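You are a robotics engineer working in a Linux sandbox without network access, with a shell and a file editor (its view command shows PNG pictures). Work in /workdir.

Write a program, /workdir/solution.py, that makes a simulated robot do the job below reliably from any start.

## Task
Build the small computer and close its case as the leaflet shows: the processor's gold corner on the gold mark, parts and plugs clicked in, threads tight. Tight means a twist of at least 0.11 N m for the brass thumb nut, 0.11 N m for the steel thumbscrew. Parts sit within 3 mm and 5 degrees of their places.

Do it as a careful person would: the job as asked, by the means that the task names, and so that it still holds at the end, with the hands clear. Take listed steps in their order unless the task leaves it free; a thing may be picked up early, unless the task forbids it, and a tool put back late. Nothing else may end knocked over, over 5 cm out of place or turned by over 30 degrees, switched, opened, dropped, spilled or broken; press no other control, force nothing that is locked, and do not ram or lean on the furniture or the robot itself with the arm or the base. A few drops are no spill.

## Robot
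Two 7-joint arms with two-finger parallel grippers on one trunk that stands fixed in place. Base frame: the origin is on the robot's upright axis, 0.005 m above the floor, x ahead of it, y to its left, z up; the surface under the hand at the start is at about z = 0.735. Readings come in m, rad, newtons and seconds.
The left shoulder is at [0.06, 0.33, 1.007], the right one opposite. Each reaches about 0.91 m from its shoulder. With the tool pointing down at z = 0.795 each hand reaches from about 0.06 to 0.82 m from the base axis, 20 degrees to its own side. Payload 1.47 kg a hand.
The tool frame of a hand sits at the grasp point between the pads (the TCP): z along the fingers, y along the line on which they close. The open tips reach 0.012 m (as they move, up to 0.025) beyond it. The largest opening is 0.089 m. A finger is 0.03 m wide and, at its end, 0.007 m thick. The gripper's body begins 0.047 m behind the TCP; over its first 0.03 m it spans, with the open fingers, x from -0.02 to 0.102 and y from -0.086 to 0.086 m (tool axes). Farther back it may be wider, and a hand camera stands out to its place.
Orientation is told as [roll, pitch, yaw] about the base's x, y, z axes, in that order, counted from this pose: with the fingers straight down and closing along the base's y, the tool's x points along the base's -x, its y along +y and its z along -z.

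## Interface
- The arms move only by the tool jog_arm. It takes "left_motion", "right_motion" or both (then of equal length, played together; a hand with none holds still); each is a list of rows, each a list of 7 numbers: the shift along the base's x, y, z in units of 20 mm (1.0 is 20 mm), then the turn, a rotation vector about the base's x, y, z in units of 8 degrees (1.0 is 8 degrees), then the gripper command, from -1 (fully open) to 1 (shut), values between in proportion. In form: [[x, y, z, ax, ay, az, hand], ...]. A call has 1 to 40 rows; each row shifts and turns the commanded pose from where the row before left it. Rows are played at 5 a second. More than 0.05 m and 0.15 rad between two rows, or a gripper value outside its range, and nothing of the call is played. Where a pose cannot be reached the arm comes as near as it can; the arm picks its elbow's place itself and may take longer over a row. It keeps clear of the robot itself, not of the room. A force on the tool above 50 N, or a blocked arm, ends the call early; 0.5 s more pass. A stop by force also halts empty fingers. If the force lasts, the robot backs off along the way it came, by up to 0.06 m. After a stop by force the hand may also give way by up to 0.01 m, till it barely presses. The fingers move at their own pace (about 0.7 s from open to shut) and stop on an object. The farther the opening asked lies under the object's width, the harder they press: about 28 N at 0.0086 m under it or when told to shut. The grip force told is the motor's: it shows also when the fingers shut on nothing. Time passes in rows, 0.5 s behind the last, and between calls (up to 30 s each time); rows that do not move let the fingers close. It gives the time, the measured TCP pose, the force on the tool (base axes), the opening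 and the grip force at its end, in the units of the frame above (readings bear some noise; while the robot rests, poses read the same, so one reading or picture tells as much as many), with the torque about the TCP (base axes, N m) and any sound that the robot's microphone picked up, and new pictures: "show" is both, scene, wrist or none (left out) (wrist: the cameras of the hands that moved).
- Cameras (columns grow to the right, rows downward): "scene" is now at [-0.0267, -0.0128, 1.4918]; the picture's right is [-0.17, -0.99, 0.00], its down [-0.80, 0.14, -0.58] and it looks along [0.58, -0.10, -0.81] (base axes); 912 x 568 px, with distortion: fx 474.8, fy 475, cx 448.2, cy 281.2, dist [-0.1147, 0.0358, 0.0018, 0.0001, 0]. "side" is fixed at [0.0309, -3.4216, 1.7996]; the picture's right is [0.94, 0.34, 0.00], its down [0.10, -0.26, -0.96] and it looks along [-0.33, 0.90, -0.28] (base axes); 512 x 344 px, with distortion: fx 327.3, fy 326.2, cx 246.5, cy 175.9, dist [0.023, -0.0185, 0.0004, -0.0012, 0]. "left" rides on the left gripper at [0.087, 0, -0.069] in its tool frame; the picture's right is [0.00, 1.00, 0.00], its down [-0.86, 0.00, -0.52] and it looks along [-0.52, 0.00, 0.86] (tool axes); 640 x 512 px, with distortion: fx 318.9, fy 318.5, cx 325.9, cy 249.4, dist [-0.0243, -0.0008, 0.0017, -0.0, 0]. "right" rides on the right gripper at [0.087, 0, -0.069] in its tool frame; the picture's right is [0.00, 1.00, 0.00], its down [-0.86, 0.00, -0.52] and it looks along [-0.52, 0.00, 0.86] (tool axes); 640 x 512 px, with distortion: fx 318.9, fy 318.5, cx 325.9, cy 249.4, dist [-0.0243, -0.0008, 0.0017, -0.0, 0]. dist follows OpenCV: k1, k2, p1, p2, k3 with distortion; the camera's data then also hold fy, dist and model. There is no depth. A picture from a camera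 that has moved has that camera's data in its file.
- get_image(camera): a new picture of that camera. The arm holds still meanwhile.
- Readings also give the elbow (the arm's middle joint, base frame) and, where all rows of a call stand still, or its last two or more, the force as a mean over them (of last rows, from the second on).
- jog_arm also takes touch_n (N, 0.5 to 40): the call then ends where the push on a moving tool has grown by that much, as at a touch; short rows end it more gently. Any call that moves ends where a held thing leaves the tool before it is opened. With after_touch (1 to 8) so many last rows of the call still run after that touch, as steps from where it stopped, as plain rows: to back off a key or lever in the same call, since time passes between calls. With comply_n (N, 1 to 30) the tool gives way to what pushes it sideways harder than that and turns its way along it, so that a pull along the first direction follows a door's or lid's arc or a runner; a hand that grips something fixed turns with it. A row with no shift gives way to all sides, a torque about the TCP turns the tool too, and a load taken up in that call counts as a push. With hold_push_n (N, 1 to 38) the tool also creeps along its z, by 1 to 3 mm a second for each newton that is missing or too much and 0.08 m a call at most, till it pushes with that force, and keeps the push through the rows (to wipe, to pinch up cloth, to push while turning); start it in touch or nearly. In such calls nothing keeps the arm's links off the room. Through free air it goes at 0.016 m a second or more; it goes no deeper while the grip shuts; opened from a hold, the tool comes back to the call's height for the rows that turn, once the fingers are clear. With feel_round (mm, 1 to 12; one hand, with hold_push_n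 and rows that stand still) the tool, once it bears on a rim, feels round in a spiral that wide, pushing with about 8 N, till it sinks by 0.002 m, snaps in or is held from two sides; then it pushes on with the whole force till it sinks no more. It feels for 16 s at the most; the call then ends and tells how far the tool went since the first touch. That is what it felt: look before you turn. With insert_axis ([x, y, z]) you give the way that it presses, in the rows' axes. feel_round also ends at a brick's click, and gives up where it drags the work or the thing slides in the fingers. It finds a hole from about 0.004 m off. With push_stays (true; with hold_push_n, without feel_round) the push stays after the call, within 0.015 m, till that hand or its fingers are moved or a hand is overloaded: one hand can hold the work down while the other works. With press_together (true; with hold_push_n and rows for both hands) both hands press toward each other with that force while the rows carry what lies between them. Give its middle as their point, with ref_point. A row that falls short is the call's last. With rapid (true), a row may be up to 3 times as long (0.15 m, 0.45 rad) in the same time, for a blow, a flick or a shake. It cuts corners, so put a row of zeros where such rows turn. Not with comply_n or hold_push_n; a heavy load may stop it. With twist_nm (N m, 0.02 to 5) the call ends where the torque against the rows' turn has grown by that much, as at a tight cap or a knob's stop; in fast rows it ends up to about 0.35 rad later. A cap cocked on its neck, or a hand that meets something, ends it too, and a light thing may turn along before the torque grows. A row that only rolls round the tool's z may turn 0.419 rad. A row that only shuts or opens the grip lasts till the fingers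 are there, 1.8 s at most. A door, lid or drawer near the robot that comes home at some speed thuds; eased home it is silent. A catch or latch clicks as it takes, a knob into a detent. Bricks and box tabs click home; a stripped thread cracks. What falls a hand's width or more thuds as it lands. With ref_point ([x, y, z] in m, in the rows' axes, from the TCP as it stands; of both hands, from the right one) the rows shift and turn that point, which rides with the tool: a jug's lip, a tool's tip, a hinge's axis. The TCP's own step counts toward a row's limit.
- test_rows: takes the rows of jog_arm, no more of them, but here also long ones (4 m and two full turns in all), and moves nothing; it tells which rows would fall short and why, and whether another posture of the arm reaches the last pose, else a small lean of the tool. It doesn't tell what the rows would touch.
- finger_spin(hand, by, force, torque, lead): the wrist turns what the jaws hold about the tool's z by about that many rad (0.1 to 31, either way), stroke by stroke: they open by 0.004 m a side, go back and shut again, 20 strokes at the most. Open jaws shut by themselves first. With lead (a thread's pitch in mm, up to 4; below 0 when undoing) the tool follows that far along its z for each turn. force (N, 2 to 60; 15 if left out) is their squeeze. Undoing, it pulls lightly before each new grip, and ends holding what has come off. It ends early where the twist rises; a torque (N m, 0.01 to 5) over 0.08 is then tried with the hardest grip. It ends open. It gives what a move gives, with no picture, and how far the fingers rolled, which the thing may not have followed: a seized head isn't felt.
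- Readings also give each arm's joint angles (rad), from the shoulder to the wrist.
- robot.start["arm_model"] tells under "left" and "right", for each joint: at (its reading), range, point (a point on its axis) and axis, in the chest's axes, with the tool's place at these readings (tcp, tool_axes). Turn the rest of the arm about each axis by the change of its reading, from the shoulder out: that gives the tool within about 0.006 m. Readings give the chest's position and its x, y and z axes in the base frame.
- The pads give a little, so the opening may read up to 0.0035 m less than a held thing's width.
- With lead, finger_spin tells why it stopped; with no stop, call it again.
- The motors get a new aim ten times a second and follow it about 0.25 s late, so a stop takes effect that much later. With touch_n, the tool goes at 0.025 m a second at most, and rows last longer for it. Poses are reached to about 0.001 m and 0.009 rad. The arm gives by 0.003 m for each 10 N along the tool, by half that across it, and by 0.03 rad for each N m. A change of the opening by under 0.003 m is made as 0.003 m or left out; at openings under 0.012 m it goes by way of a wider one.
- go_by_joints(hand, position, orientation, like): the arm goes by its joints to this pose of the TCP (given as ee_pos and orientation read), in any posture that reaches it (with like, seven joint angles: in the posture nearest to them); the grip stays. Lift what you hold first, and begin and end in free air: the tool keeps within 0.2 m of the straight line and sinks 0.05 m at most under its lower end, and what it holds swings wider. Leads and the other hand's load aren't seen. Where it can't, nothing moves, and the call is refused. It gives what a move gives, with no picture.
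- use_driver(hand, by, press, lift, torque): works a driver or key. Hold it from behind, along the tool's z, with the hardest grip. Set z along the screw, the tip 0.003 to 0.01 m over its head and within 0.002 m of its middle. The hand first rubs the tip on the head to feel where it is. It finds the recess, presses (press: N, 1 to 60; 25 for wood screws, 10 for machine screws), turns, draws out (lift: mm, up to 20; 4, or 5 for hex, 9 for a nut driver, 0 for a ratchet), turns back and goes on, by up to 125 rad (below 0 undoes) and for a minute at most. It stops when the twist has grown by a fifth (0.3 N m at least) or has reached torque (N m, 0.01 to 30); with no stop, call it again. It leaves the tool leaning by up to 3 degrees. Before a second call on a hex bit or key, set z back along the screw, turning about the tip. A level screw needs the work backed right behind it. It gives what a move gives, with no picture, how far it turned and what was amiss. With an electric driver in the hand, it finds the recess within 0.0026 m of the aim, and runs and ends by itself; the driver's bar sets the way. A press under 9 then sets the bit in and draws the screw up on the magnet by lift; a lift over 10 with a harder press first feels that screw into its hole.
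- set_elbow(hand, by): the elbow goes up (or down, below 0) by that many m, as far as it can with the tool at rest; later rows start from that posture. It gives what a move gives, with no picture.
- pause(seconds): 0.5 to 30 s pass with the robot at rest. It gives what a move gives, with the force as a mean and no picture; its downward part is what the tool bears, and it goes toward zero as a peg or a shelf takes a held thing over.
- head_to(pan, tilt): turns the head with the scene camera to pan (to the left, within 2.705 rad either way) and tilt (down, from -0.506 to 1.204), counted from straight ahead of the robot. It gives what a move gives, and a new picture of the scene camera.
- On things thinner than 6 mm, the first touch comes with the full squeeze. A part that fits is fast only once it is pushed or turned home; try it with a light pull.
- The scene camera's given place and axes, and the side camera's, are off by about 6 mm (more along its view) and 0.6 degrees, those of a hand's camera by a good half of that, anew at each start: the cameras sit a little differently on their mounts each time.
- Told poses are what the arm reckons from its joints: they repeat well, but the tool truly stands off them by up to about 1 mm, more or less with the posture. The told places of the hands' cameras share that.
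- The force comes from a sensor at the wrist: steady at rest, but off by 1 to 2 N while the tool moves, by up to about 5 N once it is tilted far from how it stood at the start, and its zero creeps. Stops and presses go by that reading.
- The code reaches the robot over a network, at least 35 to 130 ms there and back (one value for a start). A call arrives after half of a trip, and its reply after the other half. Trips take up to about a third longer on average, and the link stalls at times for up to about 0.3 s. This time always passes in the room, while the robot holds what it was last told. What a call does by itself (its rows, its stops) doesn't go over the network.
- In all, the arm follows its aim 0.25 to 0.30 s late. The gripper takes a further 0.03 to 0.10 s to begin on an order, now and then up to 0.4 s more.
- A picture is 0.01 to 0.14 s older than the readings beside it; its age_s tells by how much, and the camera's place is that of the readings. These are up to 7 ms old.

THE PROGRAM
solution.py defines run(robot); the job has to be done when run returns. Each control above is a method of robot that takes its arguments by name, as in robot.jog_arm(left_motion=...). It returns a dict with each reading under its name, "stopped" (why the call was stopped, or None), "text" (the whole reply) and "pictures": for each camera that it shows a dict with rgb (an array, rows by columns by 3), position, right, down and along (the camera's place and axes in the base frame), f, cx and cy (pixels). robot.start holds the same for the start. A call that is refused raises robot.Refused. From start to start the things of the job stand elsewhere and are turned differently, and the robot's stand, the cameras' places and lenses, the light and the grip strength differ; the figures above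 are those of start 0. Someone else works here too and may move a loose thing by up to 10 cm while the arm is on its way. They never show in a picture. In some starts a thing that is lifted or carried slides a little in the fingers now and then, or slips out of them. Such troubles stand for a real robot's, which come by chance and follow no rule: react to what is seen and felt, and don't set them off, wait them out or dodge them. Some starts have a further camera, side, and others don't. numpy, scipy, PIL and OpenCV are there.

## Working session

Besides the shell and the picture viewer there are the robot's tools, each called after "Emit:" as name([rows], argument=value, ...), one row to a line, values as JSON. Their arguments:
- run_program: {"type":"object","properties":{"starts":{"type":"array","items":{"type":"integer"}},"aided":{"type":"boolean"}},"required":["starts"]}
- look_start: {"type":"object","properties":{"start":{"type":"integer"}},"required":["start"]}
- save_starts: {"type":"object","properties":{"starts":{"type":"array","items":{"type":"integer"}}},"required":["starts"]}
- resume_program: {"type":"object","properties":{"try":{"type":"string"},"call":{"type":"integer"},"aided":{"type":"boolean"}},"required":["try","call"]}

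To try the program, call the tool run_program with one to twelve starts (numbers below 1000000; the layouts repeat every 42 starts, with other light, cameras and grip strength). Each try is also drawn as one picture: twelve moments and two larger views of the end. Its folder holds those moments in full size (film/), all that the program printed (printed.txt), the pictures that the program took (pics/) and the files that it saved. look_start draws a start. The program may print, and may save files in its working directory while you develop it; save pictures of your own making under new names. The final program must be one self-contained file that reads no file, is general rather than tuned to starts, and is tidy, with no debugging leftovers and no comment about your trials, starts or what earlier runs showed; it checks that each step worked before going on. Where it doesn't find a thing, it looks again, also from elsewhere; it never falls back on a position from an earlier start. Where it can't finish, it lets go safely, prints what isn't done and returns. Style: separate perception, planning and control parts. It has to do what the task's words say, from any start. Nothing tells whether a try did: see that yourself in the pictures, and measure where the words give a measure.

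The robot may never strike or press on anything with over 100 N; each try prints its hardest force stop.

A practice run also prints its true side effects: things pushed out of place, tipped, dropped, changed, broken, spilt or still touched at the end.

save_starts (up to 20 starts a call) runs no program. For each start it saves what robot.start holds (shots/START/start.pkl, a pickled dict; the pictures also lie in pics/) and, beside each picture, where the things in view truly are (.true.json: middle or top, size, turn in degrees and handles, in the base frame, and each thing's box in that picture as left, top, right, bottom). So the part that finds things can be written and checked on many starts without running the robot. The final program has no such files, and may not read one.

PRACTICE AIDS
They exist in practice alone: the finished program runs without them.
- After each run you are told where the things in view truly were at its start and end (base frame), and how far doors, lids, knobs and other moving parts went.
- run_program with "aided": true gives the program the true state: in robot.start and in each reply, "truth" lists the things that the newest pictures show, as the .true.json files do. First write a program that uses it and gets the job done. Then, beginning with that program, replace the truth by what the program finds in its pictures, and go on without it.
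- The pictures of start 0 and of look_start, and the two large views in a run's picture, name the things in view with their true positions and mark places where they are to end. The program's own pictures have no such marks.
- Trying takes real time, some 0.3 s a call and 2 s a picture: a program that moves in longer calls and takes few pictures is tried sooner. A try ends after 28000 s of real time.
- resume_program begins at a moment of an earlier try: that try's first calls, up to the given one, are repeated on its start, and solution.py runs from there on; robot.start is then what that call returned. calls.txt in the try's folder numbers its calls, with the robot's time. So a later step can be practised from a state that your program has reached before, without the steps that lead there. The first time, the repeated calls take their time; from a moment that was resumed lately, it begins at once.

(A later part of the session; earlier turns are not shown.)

```bash
cd /workdir; cat src/d_vision.py src/k_kinematics.py; cat dev/t_round.py dev/carries.py dev/exp.py
```

```text
# ======================================================================================
# Perception: pictures, and fitting shapes to the edges in them
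# ======================================================================================

LUMA = np.array([0.3, 0.5, 0.2], np.float32)


class View:
    """A picture of a hand's camera. `mount` is that camera's calibrated error, shared by its views."""

    def __init__(self, picture, mount, blinds, joints=None):
        self.rgb = np.ascontiguousarray(picture["rgb"], np.uint8)
        axes = np.array([picture["right"], picture["down"], picture["along"]]).T
        self.told = pose(Rotation.from_matrix(axes).as_matrix(), picture["position"])
        self.K = np.array([[picture["f"], 0, picture["cx"]], [0, picture.get("fy", picture["f"]), picture["cy"]], [0, 0, 1]])
        self.dist = np.array(picture.get("dist", np.zeros(5)), float)
        self.mount, self.blinds, self.joints = mount, blinds, joints
        self.touch = None  # where the finger tips were, if they touched the board meanwhile

    @classmethod
    def imagined(cls, T):
        """A blank view from a camera pose, for telling what would be in sight."""
        blank = dict(zip(("right", "down", "along", "position"), T[:3].T), rgb=np.zeros((512, 640, 3), np.uint8), f=320, cx=320, cy=256)
        return cls(blank, np.eye(4), FLOOR[:0])

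    @property
    def T(self):
        return self.told @ self.mount

    @property
    def eye(self):
        return self.T[:3, 3]

    def correct(self, change):
        self.told, self.blinds = change @ self.told, self.blinds.at(change)

    def project(self, points):
        local = apply(inverse(self.T), points)
        x, y = np.moveaxis(np.clip(local[..., :2] / np.maximum(local[..., 2:], 1e-4), -1.6, 1.6), -1, 0)
        k1, k2, p1, p2 = self.dist[:4]
        r2 = x * x + y * y
        bulge = 1 + k1 * r2 + k2 * r2 * r2
        return np.stack([self.K[0, 0] * (x * bulge + 2 * p1 * x * y + p2 * (r2 + 2 * x * x)) + self.K[0, 2],
                         self.K[1, 1] * (y * bulge + p1 * (r2 + 2 * y * y) + 2 * p2 * x * y) + self.K[1, 2]], -1)

    def shows(self, pixels, border=3):
        return np.all((pixels >= border) & (pixels < np.array(self.rgb.shape[1::-1]) - 1 - border), -1)

    def sample(self, pixels):
        """Colours at a two-dimensional array of pixels."""
        low, high = np.maximum(pixels.min((0, 1)) - 3, 0).astype(int), (pixels.max((0, 1)) + 4).astype(int)
        smooth = cv2.GaussianBlur(self.rgb[low[1]:high[1], low[0]:high[0]].astype(np.float32), (0, 0), 0.6)
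        return cv2.remap(smooth, (pixels - low).astype(np.float32), None, cv2.INTER_LINEAR, borderMode=cv2.BORDER_REPLICATE)


class Edges:
    """The edges of a placed shape that one view shows, with the change of colour expected across each."""
    STEP = 0.5

    def __init__(self, view, shape, scenery, spacing):
        eye, focal = view.eye, view.K[0, 0]
        points, tangents, owners = shape.outline(eye, spacing / focal)
        keep = view.shows(view.project(points)) & (np.abs(np.sum(unit(points - eye) * tangents, 1)) < 0.95)
        points, tangents, owners = points[keep], tangents[keep], owners[keep]
        depth = np.linalg.norm(points - eye, axis=1)
        rays = unit(points - eye)
        across = unit(np.cross(rays, tangents))
        world = Shape.join([shape, scenery, view.blinds])
        distance, index, normal = (a.reshape(2, len(points), *a.shape[1:]) for a in
                                   world.cast(eye, np.concatenate([rays + s * across / focal for s in (-0.2, 0.2)])))
        colour = world.colour[index] * (0.62 + 0.38 * normal[..., 2:])
        contrast = 2 * (colour[1] - colour[0]) / (colour.sum(0) + 40) * (index.min(0) >= 0)[:, None]
        keep = ((distance.min(0) > depth * (1 - 3 / focal)) & (index == owners).any(0)
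                & ((np.abs(contrast).max(1) > 0.15) | (np.sum(normal[0] * normal[1], 1) < 0.5)))
        self.view, self.points, self.owners, self.contrast = view, points[keep], owners[keep], contrast[keep]
        self.inward = np.diff((index[:, keep] < len(shape)).astype(int), axis=0)[0]
        self.pixels = view.project(self.points)
        self.along = unit(view.project(self.points + tangents[keep] * 1e-4) - self.pixels)
        self.normal = self.along[:, ::-1] * (1, -1)
        gain = np.sum((view.project(self.points + across[keep] * 1e-4) - self.pixels) * self.normal, 1) / 1e-4
        self.normal *= np.sign(gain)[:, None]
        self.pull = across[keep] * np.abs(gain)[:, None]
        self.weight = np.clip(np.abs(self.contrast).max(1) / 0.6, 0.35, 1)

    def jacobian(self, T):
        """Pixels that each edge moves across itself for a shift and turn of the shape in its own frame."""
        pull = self.pull @ T[:3, :3]
        return np.c_[pull, np.cross(apply(inverse(T), self.points), pull)]

    def response(self, reach):
        """How much the picture looks like each edge at offsets of up to `reach` pixels across it."""
        count = int(reach / self.STEP) + 1
        if not len(self.points):
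            return np.zeros((0, 2 * count - 1), np.float32)
        line = self.pixels[:, None] + self.normal[:, None] * (np.arange(-count, count + 1) * self.STEP)[:, None]
        profile = self.view.sample(np.concatenate([line + s * self.along[:, None] for s in (-1, 0, 1)], 1))
        profile = profile.reshape(len(line), 3, -1, 3).mean(1)
        slope = (profile[:, 2:] - profile[:, :-2]) / (profile.mean(1, keepdims=True) + 20)
        light, expected = slope @ LUMA, self.contrast @ LUMA
        light = np.where(np.abs(expected)[:, None] > 0.55, np.maximum(light * np.sign(expected)[:, None], 0), 0.7 * np.abs(light))
        tint = self.contrast - self.contrast.mean(1, keepdims=True)
        tint /= np.maximum(np.linalg.norm(tint, axis=1, keepdims=True), 0.25)
        return np.maximum(light + np.einsum("nsc,nc->ns", slope, tint), 0).astype(np.float32)


def twisted(T, twist):
    return rigid(T @ pose(turn(twist[3:])[:3, :3], twist[:3]))


def twist_between(A, B):
    D = inverse(A) @ B
    return np.r_[D[:3, 3], rotvec_of(D)]


def freedom(T, shifts, turns, frame=None):
    """How far a pose may be off (mm along, degrees about a frame's axes), as twists in its own frame."""
    local = inverse(T) @ (shift(*T[:3, 3]) if frame is None else frame)
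    axes, origin = local[:3, :3].T, local[:3, 3]
    twists = np.block([[axes, np.zeros((3, 3))], [np.cross(origin, axes), axes]])
    sizes = np.r_[np.broadcast_to(shifts, 3) * MM, np.broadcast_to(turns, 3) * DEG]
    return (twists * sizes[:, None])[sizes > 0]


def peaks(response):
    """Offsets (pixels) and strengths (0 to 1) of the local maxima in rows of edge responses."""
    before, here, after = response[:, :-2], response[:, 1:-1], response[:, 2:]
    is_peak = (here > before) & (here >= after)
    nudge = np.clip((after - before) / (2 * np.maximum(2 * here - before - after, 1e-6)), -0.5, 0.5)
    offsets = (np.arange(here.shape[1]) - here.shape[1] // 2 + nudge) * Edges.STEP
    return offsets, is_peak * here ** 2 / (here ** 2 + 0.05 ** 2)


@dataclass
class Fit:
    """A fitted pose; support is the share of the expected edges that the pictures show in place."""
    T: np.ndarray
    support: float = 0.0
    count: int = 0
    covariance: np.ndarray = None
    colour: float = 0.0
    presence: float = 0.0
    doubts: int = 0

    @property
    def merit(self):
        return self.support * (0.3 + self.colour) * (1 + 0.7 * self.presence) * min(1, self.count / 80) * 0.85 ** self.doubts


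def search_edges(edges, T, free, tries):
    """The offsets (in units of the freedom, up to two) at which the edges best meet the pictures."""
    J = np.concatenate([e.jacobian(T) for e in edges]) @ free.T
    weight = np.concatenate([e.weight for e in edges])
    sway = np.sqrt(np.mean(J ** 2, 0))
    reach = float(np.clip(2.2 * np.linalg.norm(J, axis=1).max(), 4, 45))
    response = np.concatenate([e.response(reach) for e in edges])
    thin = slice(None, None, 1 + len(J) // 400)
    J, weight, response = J[thin].astype(np.float32), weight[thin].astype(np.float32), response[thin]
    response = response / (response + 0.08)
    response -= 0.6 * ndimage.uniform_filter1d(response, 17, axis=1)
    rows, random = np.arange(len(J)) * response.shape[1], np.random.default_rng(0)
    offsets = np.vstack([np.zeros(len(free)), random.uniform(-2, 2, (2500, len(free)))])
    mesh = (np.prod(np.maximum(4 * sway, 1)) / len(offsets)) ** (1 / max(1, np.sum(4 * sway > 1)))
    for blur in (max(mesh, 1), max(mesh / 2, 0.7), max(mesh / 4, 0.4)):
        table = ndimage.maximum_filter1d(response, 1 + 2 * int(blur), axis=1).ravel()
        cells = np.clip(offsets.astype(np.float32) @ J.T / Edges.STEP + response.shape[1] / 2, 0, response.shape[1] - 1)
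        ranked, best = offsets[np.argsort(-(table[cells.astype(np.int32) + rows] @ weight))[:200]], []
        while len(ranked) and len(best) < 6:
            best.append(ranked[0])
            ranked = ranked[np.linalg.norm((ranked - ranked[0]) * sway, axis=1) > max(1.2, blur)]
        scatter = random.normal(size=(150 * len(best), len(free))) * np.minimum(0.7 * blur / (sway + 1e-6), 0.7)
        offsets = np.vstack([best, np.clip(np.repeat(best, 150, 0) + scatter, -2.3, 2.3)])
    return best[:tries]


def settle_edges(edges, T, free, offset, reach):
    """Robust least squares from an offset: the step to take, the support and the step's covariance."""
    J = np.concatenate([e.jacobian(T) for e in edges]) @ free.T
    weight = np.concatenate([e.weight for e in edges])
    places, strength = peaks(np.concatenate([e.response(reach) for e in edges]))
    step, rows = np.zeros(len(free)), np.arange(len(J))
    for width in np.geomspace(reach / 2.5, 0.6, 6):
        pull = strength / (1 + ((places - (J @ step)[:, None]) / width) ** 2) ** 2
        nearest = pull.argmax(1)
        weighted = J.T * (pull[rows, nearest] * weight) * 2
        information = weighted @ J + np.eye(len(free))
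        step = np.linalg.solve(information, weighted @ places[rows, nearest] - offset)
    met = strength * np.exp(-((places - (J @ step)[:, None]) / 0.9) ** 4)
    return step, met.max(1) @ weight / weight.sum(), np.linalg.inv(information)


def fit_shape(shape, guess, free, views, scenery, spacing=4.0, tries=1):
    """The pose near a guess, within the given freedom, at which the shape's edges meet the pictures."""
    def edges_at(offset):
        T = twisted(guess, offset @ free)
        edges = [Edges(view, shape.at(T), scenery, spacing) for view in views]
        return T, edges, sum(len(e.points) for e in edges)

    best = Fit(guess)
    T, edges, count = edges_at(np.zeros(len(free)))
    if count < 10:
        return best
    for offset in search_edges(edges, T, free, tries) if tries else [np.zeros(len(free))]:
        for reach in (5, 3):
            T, edges, count = edges_at(offset)
            if count < 10:
                break
            step, support, covariance = settle_edges(edges, T, free, offset, reach)
            offset = offset + step
        else:
            if support > best.support:
                best = Fit(twisted(guess, offset @ free), support, count, free.T @ covariance @ free)
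    return best
# ======================================================================================
# Planning: postures, paths, grasps and viewpoints
# ======================================================================================

TIGHTEST_FOLD = 2.85  # of the elbow: beyond it the wrist meets the arm's own foot
JOINT_STIFFNESS = np.array((1200, 1200, 800, 800, 800, 640, 640))
TOOL_GIVE = np.diag((0.17 * MM, 0.17 * MM, 0.3 * MM, 0.028, 0.028, 0.028))


class Kinematics:
    """Closed-form kinematics of one arm, built from the model that the robot tells."""

    def __init__(self, model, chest):
        self.at = np.array(model["at"])
        self.low, self.high = np.array(model["range"]).T
        self.high[3] = TIGHTEST_FOLD
        self.points = apply(chest, model["point"])
        self.axes = unit(np.array(model["axis"]) @ chest[:3, :3].T)
        tool_axes = Rotation.from_matrix(np.array(model["tool_axes"]).T).as_matrix()
        self.tool = chest @ pose(tool_axes, model["tcp"])
        shoulder, upper, elbow, wrist, flange = self.points[[0, 2, 3, 4, 6]]
        hinge, ahead, across = self.axes[3], self.axes[4] * np.sign(self.axes[4] @ (wrist - elbow)), self.axes[5]
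        balls = [(2, elbow, 0.06), (4, wrist, 0.055), (1, shoulder - 0.07 * self.axes[1], 0.065),
                 (2, (shoulder + upper) / 2, 0.065), (3, elbow + 0.095 * hinge, 0.06),
                 (3, wrist - 0.27 * ahead + 0.07 * hinge, 0.055), (4, wrist + 0.035 * across, 0.055),
                 (4, wrist - 0.085 * ahead + 0.035 * across, 0.05), (5, wrist - 0.02 * across, 0.055),
                 (5, flange - self.axes[6] * ((flange - wrist) @ self.axes[6]), 0.055), (5, flange, 0.05)]
        balls += [(3, wrist - back * ahead, 0.055) for back in (0.12, 0.18, 0.25)]
        self.ball_links, self.ball_places, self.ball_radii = (np.array(column) for column in zip(*balls))
        self.shoulder = shoulder

    def forward(self, joints):
        """Tool poses and the places of the balls that stand for the arm, for an array of postures."""
        angles = np.atleast_2d(joints) - self.at
        T, places = np.eye(4), np.zeros((len(angles), len(self.ball_links), 3))
        for link, (axis, point, angle) in enumerate(zip(self.axes, self.points, angles.T)):
            step = np.tile(np.eye(4), (len(angles), 1, 1))
            step[:, :3, :3] = axis_rotations(axis, angle)
            step[:, :3, 3] = point - step[:, :3, :3] @ point
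            T = T @ step
            places[:, self.ball_links == link] = apply(T, self.ball_places[self.ball_links == link])
        return T @ self.tool, places

    def give(self, joints):
        """How far the tool is shifted and turned by each newton that pushes on it."""
        T, *nudged = self.forward(joints + 1e-4 * np.eye(8, 7, -1))[0]
        J = np.array([step_between(T, other) for other in nudged]).T / 1e-4
        return (J / JOINT_STIFFNESS @ J.T + TOOL_GIVE)[:, :3]

    @staticmethod
    def _two_turns(first, second, v, w, branch):
        """Angles a, b with rot(first, a) rot(second, b) v = w for square axes (NaN if none)."""
        along_first, along_second = w @ first, v @ second
        with np.errstate(invalid="ignore"):
            across = branch * np.sqrt(np.sum(v * v, -1) - along_first ** 2 - along_second ** 2 + 1e-9)
        middle = np.outer(along_first, first) + np.outer(along_second, second) \
            + np.outer(across, np.cross(first, second))
        return angle_about(first, middle, w), angle_about(second, v, middle)

    def postures(self, T, count=150):
        """All postures within the joints' ranges that reach T, sampled along the last joint."""
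        S, E, W, F = self.points[[0, 3, 4, 6]]
        a = self.axes
        t7 = np.tile(np.linspace(self.low[6], self.high[6], count) - self.at[6], 4)
        wrist_branch, shoulder_branch = np.repeat([[1, 1, -1, -1], [1, -1, 1, -1]], count, axis=1)
        G = T @ inverse(self.tool)
        R6 = G[:3, :3] @ axis_rotations(a[6], -t7)
        reach = S - apply(G, F) - R6 @ (W - F)
        upper, fore = np.linalg.norm(S - E), np.linalg.norm(W - E)
        bend = angle_about(a[3], S - E, W - E)
        with np.errstate(invalid="ignore"):
            t4 = np.sign(bend) * np.arccos((upper ** 2 + fore ** 2 - np.sum(reach ** 2, 1)) / (2 * upper * fore)) - bend
        t5, t6 = self._two_turns(a[4], a[5], np.einsum("nji,nj->ni", R6, reach),
                                 axis_rotations(a[3], -t4) @ (S - E) + E - W, wrist_branch)
        R3 = R6 @ axis_rotations(a[5], -t6) @ axis_rotations(a[4], -t5) @ axis_rotations(a[3], -t4)
        t1, t2 = self._two_turns(a[0], a[1], np.tile(a[2], (len(t7), 1)), R3 @ a[2], shoulder_branch)
        t3 = angle_about(a[2], a[1], axis_rotations(a[1], -t2) @ axis_rotations(a[0], -t1) @ R3 @ a[1])
        middle = (self.low + self.high) / 2
        joints = middle + wrap(np.stack([t1, t2, t3, t4, t5, t6, t7], 1) + self.at - middle)
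        return joints[self.margin(joints) > 0]

    def margin(self, joints):
        """How far each posture is from the nearest end of a joint's range."""
        return np.minimum(joints - self.low, self.high - joints).min(-1)

    def swivel(self, places):
        """How far the elbow is swung from straight up, about the line from shoulder to wrist."""
        elbow, line = places[:, 0] - self.shoulder, unit(places[:, 1] - self.shoulder)
        side = unit(np.cross(Z, line))
        return np.arctan2(np.sum(elbow * side, 1), np.sum(elbow * np.cross(line, side), 1))
exec(open('/workdir/dev/fits.py').read())
log=lambda *a:None; note_fit=lambda *a:None
import re
def records(run,word):
    """(kind, run, n, felt z) of each noted fit of a part"""
    out=[]
    for d in sorted(glob.glob(f'/workdir/runs/{run}_start*')):
        L=open(d+'/log.txt').read().split('\n'); ns=sorted(int(os.path.basename(f).split('_')[1]) for f in glob.glob(d+f'/f_*{word}.pkl')); last=0; kind=None; open_=[]
        for i,l in enumerate(L):
            m=re.match(r' +#(\d+)',l)
            if m: last=int(m.group(1))
            if l.startswith('  pick'): kind='rest'
            elif "'touch_n': 14" in l: kind='giver'
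            elif l.startswith('  hand over'): kind='taker'
            elif l.startswith('  watch'): kind='seat'; open_=[]
            elif l.startswith('  FELT'): kind='result'; felt=np.array(l.split('[')[1].strip(']').split(),float)
            elif l.startswith('  started'):
                for r in open_: r[3]=(felt,open_[-1][2])
            elif l.startswith('    follow') and word in l.split(' near')[0]:
                n=next((n for n in ns if n>last),None); out.append([kind,os.path.basename(d),n,None])
                if kind=='seat': open_.append(out[-1]); kind='seat2'
                elif kind=='seat2': open_.append(out[-1])
                elif kind=='taker': kind='giver'
    return out
def loaded(r):
    S,p,V,d=load_fit(r[1],r[2]); return S,p,V,d
if __name__=='__main__' and sys.argv[0].endswith('t_round.py'):
    word=sys.argv[1]; R=[(r,*loaded(r)) for r in records('025',word) if r[0] in('result','rest','taker')]
    for cr,cz,D in eval(sys.argv[2]):
        top,low=(22,12) if word=='screw' else (48.8,38.6)
        body=[rod(0,0,(0,8.3),3.5,NICKEL),rod(0,0,(8.3,12),10.5,NICKEL)] if word=='screw' else [rod(0,0,(0,38.6),8,BRASS)]; c=NICKEL if word=='screw' else BRASS
        sh=Shape.of(*body,rod(0,0,(low,top-cz),D,c),*([rod(0,0,(top-cz,top),18-2*cr,c)] if cz else []))
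        res={}
        for r,S,p,V,d in R:
            p.shape=sh; g=d['guess']; v=V[0]; mid=apply(g,(0,0,top*MM-0.003)); fr=facing(unit(mid-v.eye),Z,mid)
            f=S.fit(p,g,freedom(g,(1.5,1.5,2.5),(1,1,1),fr),V,2); res.setdefault(r[0],[]).append((f.support,tw(fr,f.T@inverse(g)@fr)[2]))
        print(cr,cz,D,*('%s s%.3f d %.2f+-%.2f |'%(k,np.mean(a,0)[0],np.mean(a,0)[1],np.std(a,0)[1]) for k,a in res.items()))
import sys,glob,re,numpy as np
for d in sorted(glob.glob('/workdir/runs/%s_start*'%sys.argv[1])):
    n=d.split('start')[-1]; part=None; side=None; seq=[]; out=[]; q={}
    def flush():
        global seq
        if len(seq)>1 or any(s[1]>1000 or s[2]>2.6 for s in seq): out.append('%s@%d %s'%(part,seq[0][0],' '.join('%d/%.1f'%s[1:] for s in seq)))
        seq=[]
    for i,l in enumerate(open(d+'/log.txt'),1):
        if l.startswith('PART'): flush(); part=l[5:].split(' cpu')[0]; side=None
        if l.startswith('  pick'): flush(); side=l.split()[1][0].upper(); held=False
        m=re.match(r' +#\d+ t=[\d.]+ ([LR]) (\w+)',l)
        if m and side:
            if "'touch_n': 14" in l: held=True
            if held and m.group(1)==side and m.group(2)=='go_':
                w=float(re.search(r' w ([\d.]+)',l).group(1)); z=float(re.search(r' p \[([^\]]*)\]',l).group(1).split()[2]); t=float(re.search(r't=([\d.]+)',l).group(1))
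                seq.append((i,z,t-tl))
        if m: tl=float(re.search(r't=([\d.]+)',l).group(1))
        if l.startswith(('  watch','  set aside')) or m and side and held and m.group(1)!=side and 'touch_n' in l: flush(); side=None
    print(n,' | '.join(out))
ONLY={62:'hood thumbscrew',65:'hood thumbscrew',56:'hood thumbscrew',60:'proc cooler thumb_nut'}; ATTEMPTS=6; SKIP=True; SEED=1
def run(robot):
    N=int(os.getcwd().split('start')[-1]); B=Builder(Tap(robot)); known='/workdir/known/%d.pkl'%N
    if SKIP and os.path.exists(known):
        M,F=pickle.load(open(known,'rb'))
        for h in B.hands: h.mount[:]=M[h.side]
        for t,T in zip(B.scene.things,F): t.T=T
        for h in B.hands: B.park(h)
    else:
        persist(B.survey); pickle.dump(({h.side:h.mount for h in B.hands},[t.T for t in B.scene.things]),open(known,'wb'))
    pickle.dump(({h.side:h.mount for h in B.hands},B.scene.case.T),open('cal.pkl','wb')); pickle.dump([t.T for t in B.scene.things],open('found.pkl','wb'))
    pickle.dump({k:v for k,v in robot.start.items() if k!='pictures'},open(known.replace('.pkl','_start.pkl'),'wb'))
    log('survey cpu',time.process_time())
    for part in B.scene.parts:
        if spec(N,part) is None: continue
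        TAG[0]=part.name.replace(' ','-'); log('PART',part.name,'cpu %.0f'%time.process_time()); before(B,part,N)
        try: persist(B.install,part)
        except Stuck as x: print('STUCK',part.name); [B.look(h) for h in B.hands]; return
        except Exception as x:
            print('FAILED',part.name,repr(x)[:80]); log('GAVE UP',traceback.format_exc())
            for h in B.hands:
                if h.part:
                    B.look(h)
                    if part.meeting is not None: return
                    try: persist(B.set_aside,h)
                    except Failed: h.let_go(h.width+0.01); h.jog([shift(z=0.05)@h.aim]); part.T=None
    persist(B.stand_clear); log('END cpu',time.process_time())
def spec(N,part): return next((o for o in ONLY[N].split() if o.split('!')[0].replace('_',' ') in part.name),None)
class Tap:
    def __init__(s,r): s.r=r
    def __getattr__(s,k): return getattr(s.r,k)
    def get_image(s,**k):
        d=s.r.get_image(**k)
        if d.get('truth'): pickle.dump(d['truth'],open('u_%03d.pkl'%(NCALL[0]+1),'wb'))
        return d
ARM={}; ASIDE=set(); _lift,_swing,_put=Builder.lift,Hand.swing,Builder.put_in
def armed(h): return (ARM.get(h.part) or [0])[0]
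def drop(h):
    p=h.part; log('DROP',p.name,pp(h.T)); ARM[p].pop(0)
    h.set_opening(min(h.width+0.008,WIDEST)); h.jog([],rest=2); h.set_opening(0)
def lift(B,h,height):
    _lift(B,h,height); m=armed(h)
    if m<0: h.jog([shift(z=-m)@h.aim],touch_n=7) if h.part.meeting is not None else h.glide(shift(z=-m)@h.aim); drop(h)
def swing(h,*route,**k):
    m=armed(h)
    if m>0 and route:
        way=[h.joints,*route]; x=m*len(route); i=int(x); _swing(h,*way[1:i+1],way[i]+(way[i+1]-way[i])*(x-i)); drop(h)
    _swing(h,*route,**k)
def put(B,st):
    p=st.hand.part
    if p not in ASIDE: return _put(B,st)
    B.set_aside(st.hand); B.search(p); p.seat=inverse(B.scene.case.T)@p.T; p.seated=True
Builder.lift,Hand.swing,Builder.put_in=lift,swing,put
def before(B,part,N):
    o=spec(N,part); r=np.random.default_rng([SEED,N,B.scene.parts.index(part)])
    if '~' in o: ASIDE.add(part)
    ARM[part]=[-r.uniform(0.002,0.02) if part.meeting is not None else -r.uniform(0.001,0.1) if r.random()<0.45 or part is B.scene.hood else r.uniform(0.1,0.9) for _ in range(o.count('!'))]
```

```bash
cd /workdir; cat dev/dry.sh dev/dry.py dev/fake.py dev/devlog.py dev/fits.py dev/rep.py dev/ev.py dev/l.sh dev/q.sh; sed -n 1,200p src/a_geometry.py | grep -n "^def \|^[A-Z]"
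```

```text
#!/bin/bash
cd /workdir; export OMP_NUM_THREADS=1 OPENBLAS_NUM_THREADS=1
python3 dev/t_dry.py "$@" 2>&1 | tee /tmp/dry_$1.out | grep -vE "^      #|over seat|down\?|clicked|pressed|started|centre by|RESULT|watch $|FELT|top at|cpu" | sed 's/\[[^]]*\]//g' | tr -d '\n' | sed 's/PART/\n/g; s/== /\n==/g; s/  */ /g' | grep -E "==|pick|FAILED|GAVEUP" | cut -c1-${W:-400}
class Fake:
    """kinematic stand-in"""
    class Refused(Exception): pass
    def __init__(s,i):
        s.start=pickle.load(open(f'/workdir/shots/{i}/start.pkl' if i<12 else f'/workdir/known/{i}_start.pkl','rb')); s.d=dict(s.start,stopped=None); s.d.pop('arm_model'); s.d['pictures']=pickle.load(open('/workdir/shots/0/start.pkl','rb'))['pictures']; s.H={k:Hand(s,k,s.d) for k in('left','right')}
    def go_by_joints(s,hand,position,orientation,like): s.d.update({hand+'_ee_pos':position,hand+'_orientation':orientation,hand+'_joint angles':like}); s.d['time']+=2.5; s.d['stopped']=None; return dict(s.d)
    def jog_arm(s,**k):
        far={}
        for side,h in s.H.items():
            T=h.T
            for r in k.get(side+'_motion',[]):
                T=pose((turn(np.array(r[3:6])*8*DEG)@T)[:3,:3],T[:3,3]+np.array(r[:3])*.02); s.d[side+'_width']=max((1-r[6])*WIDEST/2,s.w.get(side,0)); s.d['time']+=.2
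            if side+'_motion' in k:
                Q=h.kinematics.postures(T)
                while not len(Q): T=stepped(T,0.2*step_between(T,h.T)); Q=h.kinematics.postures(T); far['out of reach']=1
                q=Q[np.abs(Q-h.joints).max(1).argmin()]
                s.go_by_joints(side,T[:3,3],Rotation.from_matrix((T@TOOL_DOWN)[:3,:3]).as_euler('xyz'),q); s.d['time']-=2
        s.last=str(k.keys()); return dict(s.d,stopped='twist' if 'twist_nm' in k else None,**far)
    last=''; w={}
    def finger_spin(s,**k): return dict(s.d,stopped='torque asked')
    def get_image(s,camera): return s.d
def dry(i,run,only=()):
    global save_view,ATTEMPTS
    save_view=lambda *a:None; ATTEMPTS=4
    R=Fake(i); B=Builder(R); S=B.scene; F=pickle.load(open(f'/workdir/known/{i}.pkl','rb'))[1]
    def fc(v): S.case.T=F[0]; S.bench.T=F[1]; S.leaflet.T=F[0]@shift(.18,.33); return True
    def ff(v):
        log('views',len(v))
        for t,T in zip(S.things,F): t.T=T
        return True
    S.find_case=fc; S.calibrate=lambda *v:True; S.orient=lambda *a:None; S.find_fixtures=ff; B.track_down=lambda p:False; S.find=lambda p,v,t=None:setattr(p,'astray',False) or 1; S.follow=lambda *a,**k:True; S.anchor=lambda v:[np.eye(4)]*len(v)
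    g=B.grasp
    def grasp(st,p,*a): R.w[st.hand.side]=st.grip.width; return g(st,p,*a)
    B.grasp=grasp; S.settle=lambda *a:None; sd=B.screw_down; B.screw_down=lambda *a:sd(*a) or True; ph=B.press_home; B.press_home=lambda p:ph(p) or B.planner.pressing(p) is not None
    def pr(h,*a): h.clicked=True; return 0
    B.press=pr; ld=B.lay_down
    def lay(h):
        p=h.part; ld(h); m=apply(p.T,p.middle); r=min((flat_pose(0,0,S.level,a*DEG)@r for r in p.rests for a in range(0,360,5)),key=lambda T:min(gap(T@w,p.T)[1] for w in p.twins)); p.T=shift(*(m-apply(r,p.middle))[:2])@r
    B.lay_down=lay
    B.survey()
    for p in S.parts:
        t=time.time(); log('PART',p.name)
        try:
            if not only or any(o in p.name for o in only): persist(B.install,p)
        except Exception as e: log('GAVEUP',p.name,e if isinstance(e,Failed) else traceback.format_exc())
        for h in B.hands: h.part=None
        p.T=S.case.T@p.seat; p.seated=True; p.home=('case',p.seat); log('  cpu %.1f'%(time.time()-t))
    log('calls',NCALL[0],'time',R.d['time']); return B
def state(i,upto=None):
    """builder with the scene of start i, parts before `upto` seated, hands parked"""
    global save_view
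    save_view=lambda *a:None
    R=Fake(i); B=Builder(R); S=B.scene
    for t,T in zip(S.things,pickle.load(open(f'/workdir/known/{i}.pkl','rb'))[1]): t.T=T
    for h in B.hands: h.swing(B.planner.parked[h])
    for p in S.parts:
        if upto is None or upto in p.name: return B,S,B.planner,p
        p.T=S.case.T@p.seat; p.seated=True; p.home=('case',p.seat)
import pickle, time, traceback, os, sys
cv2.setNumThreads(1)
LOG=open('log.txt','w')
np.set_printoptions(precision=2,suppress=True,linewidth=200,legacy='1.25')
def log(*a): print(*a,file=LOG,flush=True)
NCALL=[0]; TAG=['survey']
PLAIN=('time','stopped','text','pictures','short','truth','chest position','chest axes','head pan, tilt')
def pp(T): return np.r_[T[:3,3]*1e3,Rotation.from_matrix(T[:3,:3]).as_euler('xyz',degrees=True)].round(1)
def tw(A,B): return (twist_between(A,B)*np.repeat((1e3,1/DEG),3)).round(2)
def log_call(hand,control,aim,arguments,reply):
    NCALL[0]+=1
    extra={k:v for k,v in reply.items() if k not in PLAIN and not k.startswith(('left_','right_','stopped','stops so')) and 'joints allow' not in k}
    opts={k:v for k,v in arguments.items() if k not in('hand','position','orientation','like','insert_axis') and 'motion' not in k}
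    if 'like' in arguments and np.abs(hand.joints-arguments['like']).max()>0.12: extra['UNLIKE']=(hand.joints-arguments['like']).round(2).tolist()
    log('      #%d t=%.1f'%(NCALL[0],reply['time']),hand.side[0].upper(),control[:3],opts or '','p',(hand.T[:3,3]*1e3).round(1),'err',None if aim is None else ((hand.T-aim)[:3,3]*1e3).round(1),'F',hand.force.round(1),'w %.1f'%(hand.width*1e3),(reply['stopped'] or '').replace('the force on the tool changed by as much as was asked','TOUCH').split('; the commanded')[0],extra or '',*(['q',hand.joints] if 'like' in arguments else []))
def save_view(v,hand):
    NCALL[0]+=1; v.n=NCALL[0]
    pickle.dump(dict(touch=None,rgb=v.rgb,told=v.told,K=v.K,dist=v.dist,tool=hand.T,width=hand.width,side=hand.side,q=hand.joints,tag=TAG[0],blinds=[getattr(v.blinds,n) for n in Shape.FIELDS]),open('v_%03d_%s_%s.pkl'%(NCALL[0],hand.side,TAG[0]),'wb'))
def note_fit(scene,part,fit,views):
    if views: pickle.dump(dict(part=part.name,guess=part.T,T=fit.T,views=[(v.n,v.T) for v in views],things=[t.T for t in scene.things]),open('f_%03d_%s%s.pkl'%(NCALL[0],TAG[0],'' if isinstance(part,Part) else '_holder'),'wb'))
def note_trace(B,part,pairs,views):
    pickle.dump(dict(part=part.name,former=B.overview.T,pairs=[(a.n,b.n) for a,b in pairs],views=[v.n for v in views],things=[(t.T,getattr(t,'home',None),getattr(t,'seated',0),t.misses) for t in B.scene.things]),open('t_%03d_%s.pkl'%(NCALL[0],TAG[0]),'wb'))
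# usage: fits.py run n1 n2 ... [size=..] [cols=..] ; overlays of noted fits
exec(open('/workdir/dev/lab.py').read())
def load_fit(run,n):
    d=pickle.load(open(sorted(glob.glob(f'/workdir/runs/{run}/f_{int(n):03d}_*.pkl'))[0],'rb')); S=Scene(parts_in_order())
    for t,T in zip(S.things,d['things']): t.T=T
    p=[p for p in S.things if p.name==d['part']][0]; V=[]
    for k,T in d['views']:
        v=load_view(glob.glob(f'/workdir/runs/{run}/v_{k:03d}_*.pkl')[0]); v.told=T; V.append(v)
    return S,p,V,d
if __name__=='__main__' and sys.argv[0].endswith('fits.py'):
    o=dict(size=300,cols=4,pad=25,dots=1); o.update({a.split('=')[0]:int(a.split('=')[1]) for a in sys.argv if '=' in a}); ims=[]
    for a in sys.argv[1:]:
        if 'start' in a: run=a
        elif '=' not in a:
          for n in ([a] if a.isdigit() else sorted({int(os.path.basename(f).split('_')[1]) for f in glob.glob(f'/workdir/runs/{run}/f_*{a}*.pkl')})):
            S,p,V,d=load_fit(run,n)
            for v in V:
                px=v.project(p.bounds.at(d['T']).corners()); lo=np.maximum(px.min(0)-o['pad'],0).astype(int); hi=np.minimum(px.max(0)+o['pad'],(640,512)).astype(int)
                ims.append(overlay(v,p.shape.at(d['T']),S.scenery(p),crop=(*lo,*hi),size=o['size'],dots=o['dots']))
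    mont(ims,o['cols'],1)
def rep(f,a,b):
    f='/workdir/'+f; s=open(f).read(); assert s.count(a)==1,(f,a,s.count(a)); open(f,'w').write(s.replace(a,b))
def between(f,a,b,new):
    f='/workdir/'+f; s=open(f).read(); assert s.count(a)==1,(f,a,s.count(a)); i=s.index(a); j=s.index(b,i+1) if b else len(s); open(f,'w').write(s[:i]+new+s[j:])
import sys,glob,re,os
run=sys.argv[1]; only=sys.argv[2:]
for d in sorted(glob.glob('/workdir/runs/%s_start*'%run),key=lambda d:int(d.split('start')[-1])):
    n=d.split('start')[-1]
    if only and n not in only or not os.path.exists(d+'/log.txt'): continue
    part,ev,first,t='survey',{}, {},0
    for i,l in enumerate(open(d+'/log.txt'),1):
        m=re.search(r' t=([\d.]+)',l)
        if m: t=m.group(1)
        if l.startswith('PART'):
            name=l[5:].split(' cpu')[0]
            if name!=part: part=name; first.setdefault(part,i)
        elif l.startswith('FAILED'): ev.setdefault(part,[]).append(l.split('Failed: ')[-1].split('Refusal: ')[-1].strip().replace('it slipped out of the fingers','SLIP').replace('the '+part+' ','').replace('the fingers ','')[:34]+'@%d'%i)
        elif l.startswith(('DROP','GAVE UP')): ev.setdefault(part,[]).append(l[:7].split()[0])
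        elif l.startswith(('  set aside','  draw','  nudge')): ev.setdefault(part,[]).append(l.split()[0])
    print('==',n,'t',t)
    for p,e in ev.items(): print('  ',p,'(%s):'%first.get(p,1),'; '.join(e))
#!/bin/bash
# l.sh run start from to [width]
sed -n "$3,$4p" /workdir/runs/$1_start$2/log.txt | sed 's/  */ /g; s/\[ /[/g; s/ \]/]/g; s/stopped in row [0-9]* ([a-z]* hand)://; s/touch_n/tn/' | cut -c1-${5:-150}
#!/bin/bash
# q.sh run start from to [width]: without calls and sweeps
sed -n "$3,$4p" /workdir/runs/$1_start$2/log.txt | grep -v "^ *#\|swept\|spots\|stroke\|anchor" | sed 's/  */ /g; s/\[ /[/g; s/ \]/]/g; s/<run_path>.Failed: //' | cut -c1-${5:-130}
15:MM = 1e-3
16:DEG = np.pi / 180
17:X, Y, Z = np.eye(3)
24:def unit(v):
28:def wrap(angle):
32:def pose(rotation=None, position=(0, 0, 0)):
40:def shift(x=0.0, y=0.0, z=0.0):
44:def shift_mm(x=0.0, y=0.0, z=0.0):
48:def turn(rotvec):
52:def inverse(T):
56:def rigid(T):
61:def apply(T, points):
66:def rotvec_of(T):
70:def step_between(A, B):
75:def stepped(T, step):
79:def yaw_of(T):
83:def flat_pose(x, y, z, yaw):
87:def halfway(A, B):
91:def gap(A, B):
96:def axis_rotations(axis, angles):
103:def angle_about(axis, a, b):
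108:def facing(along, toward, position=(0, 0, 0)):
115:def bearing(azimuth, tilt=90):cat: dev/dry.py: No such file or directory
```

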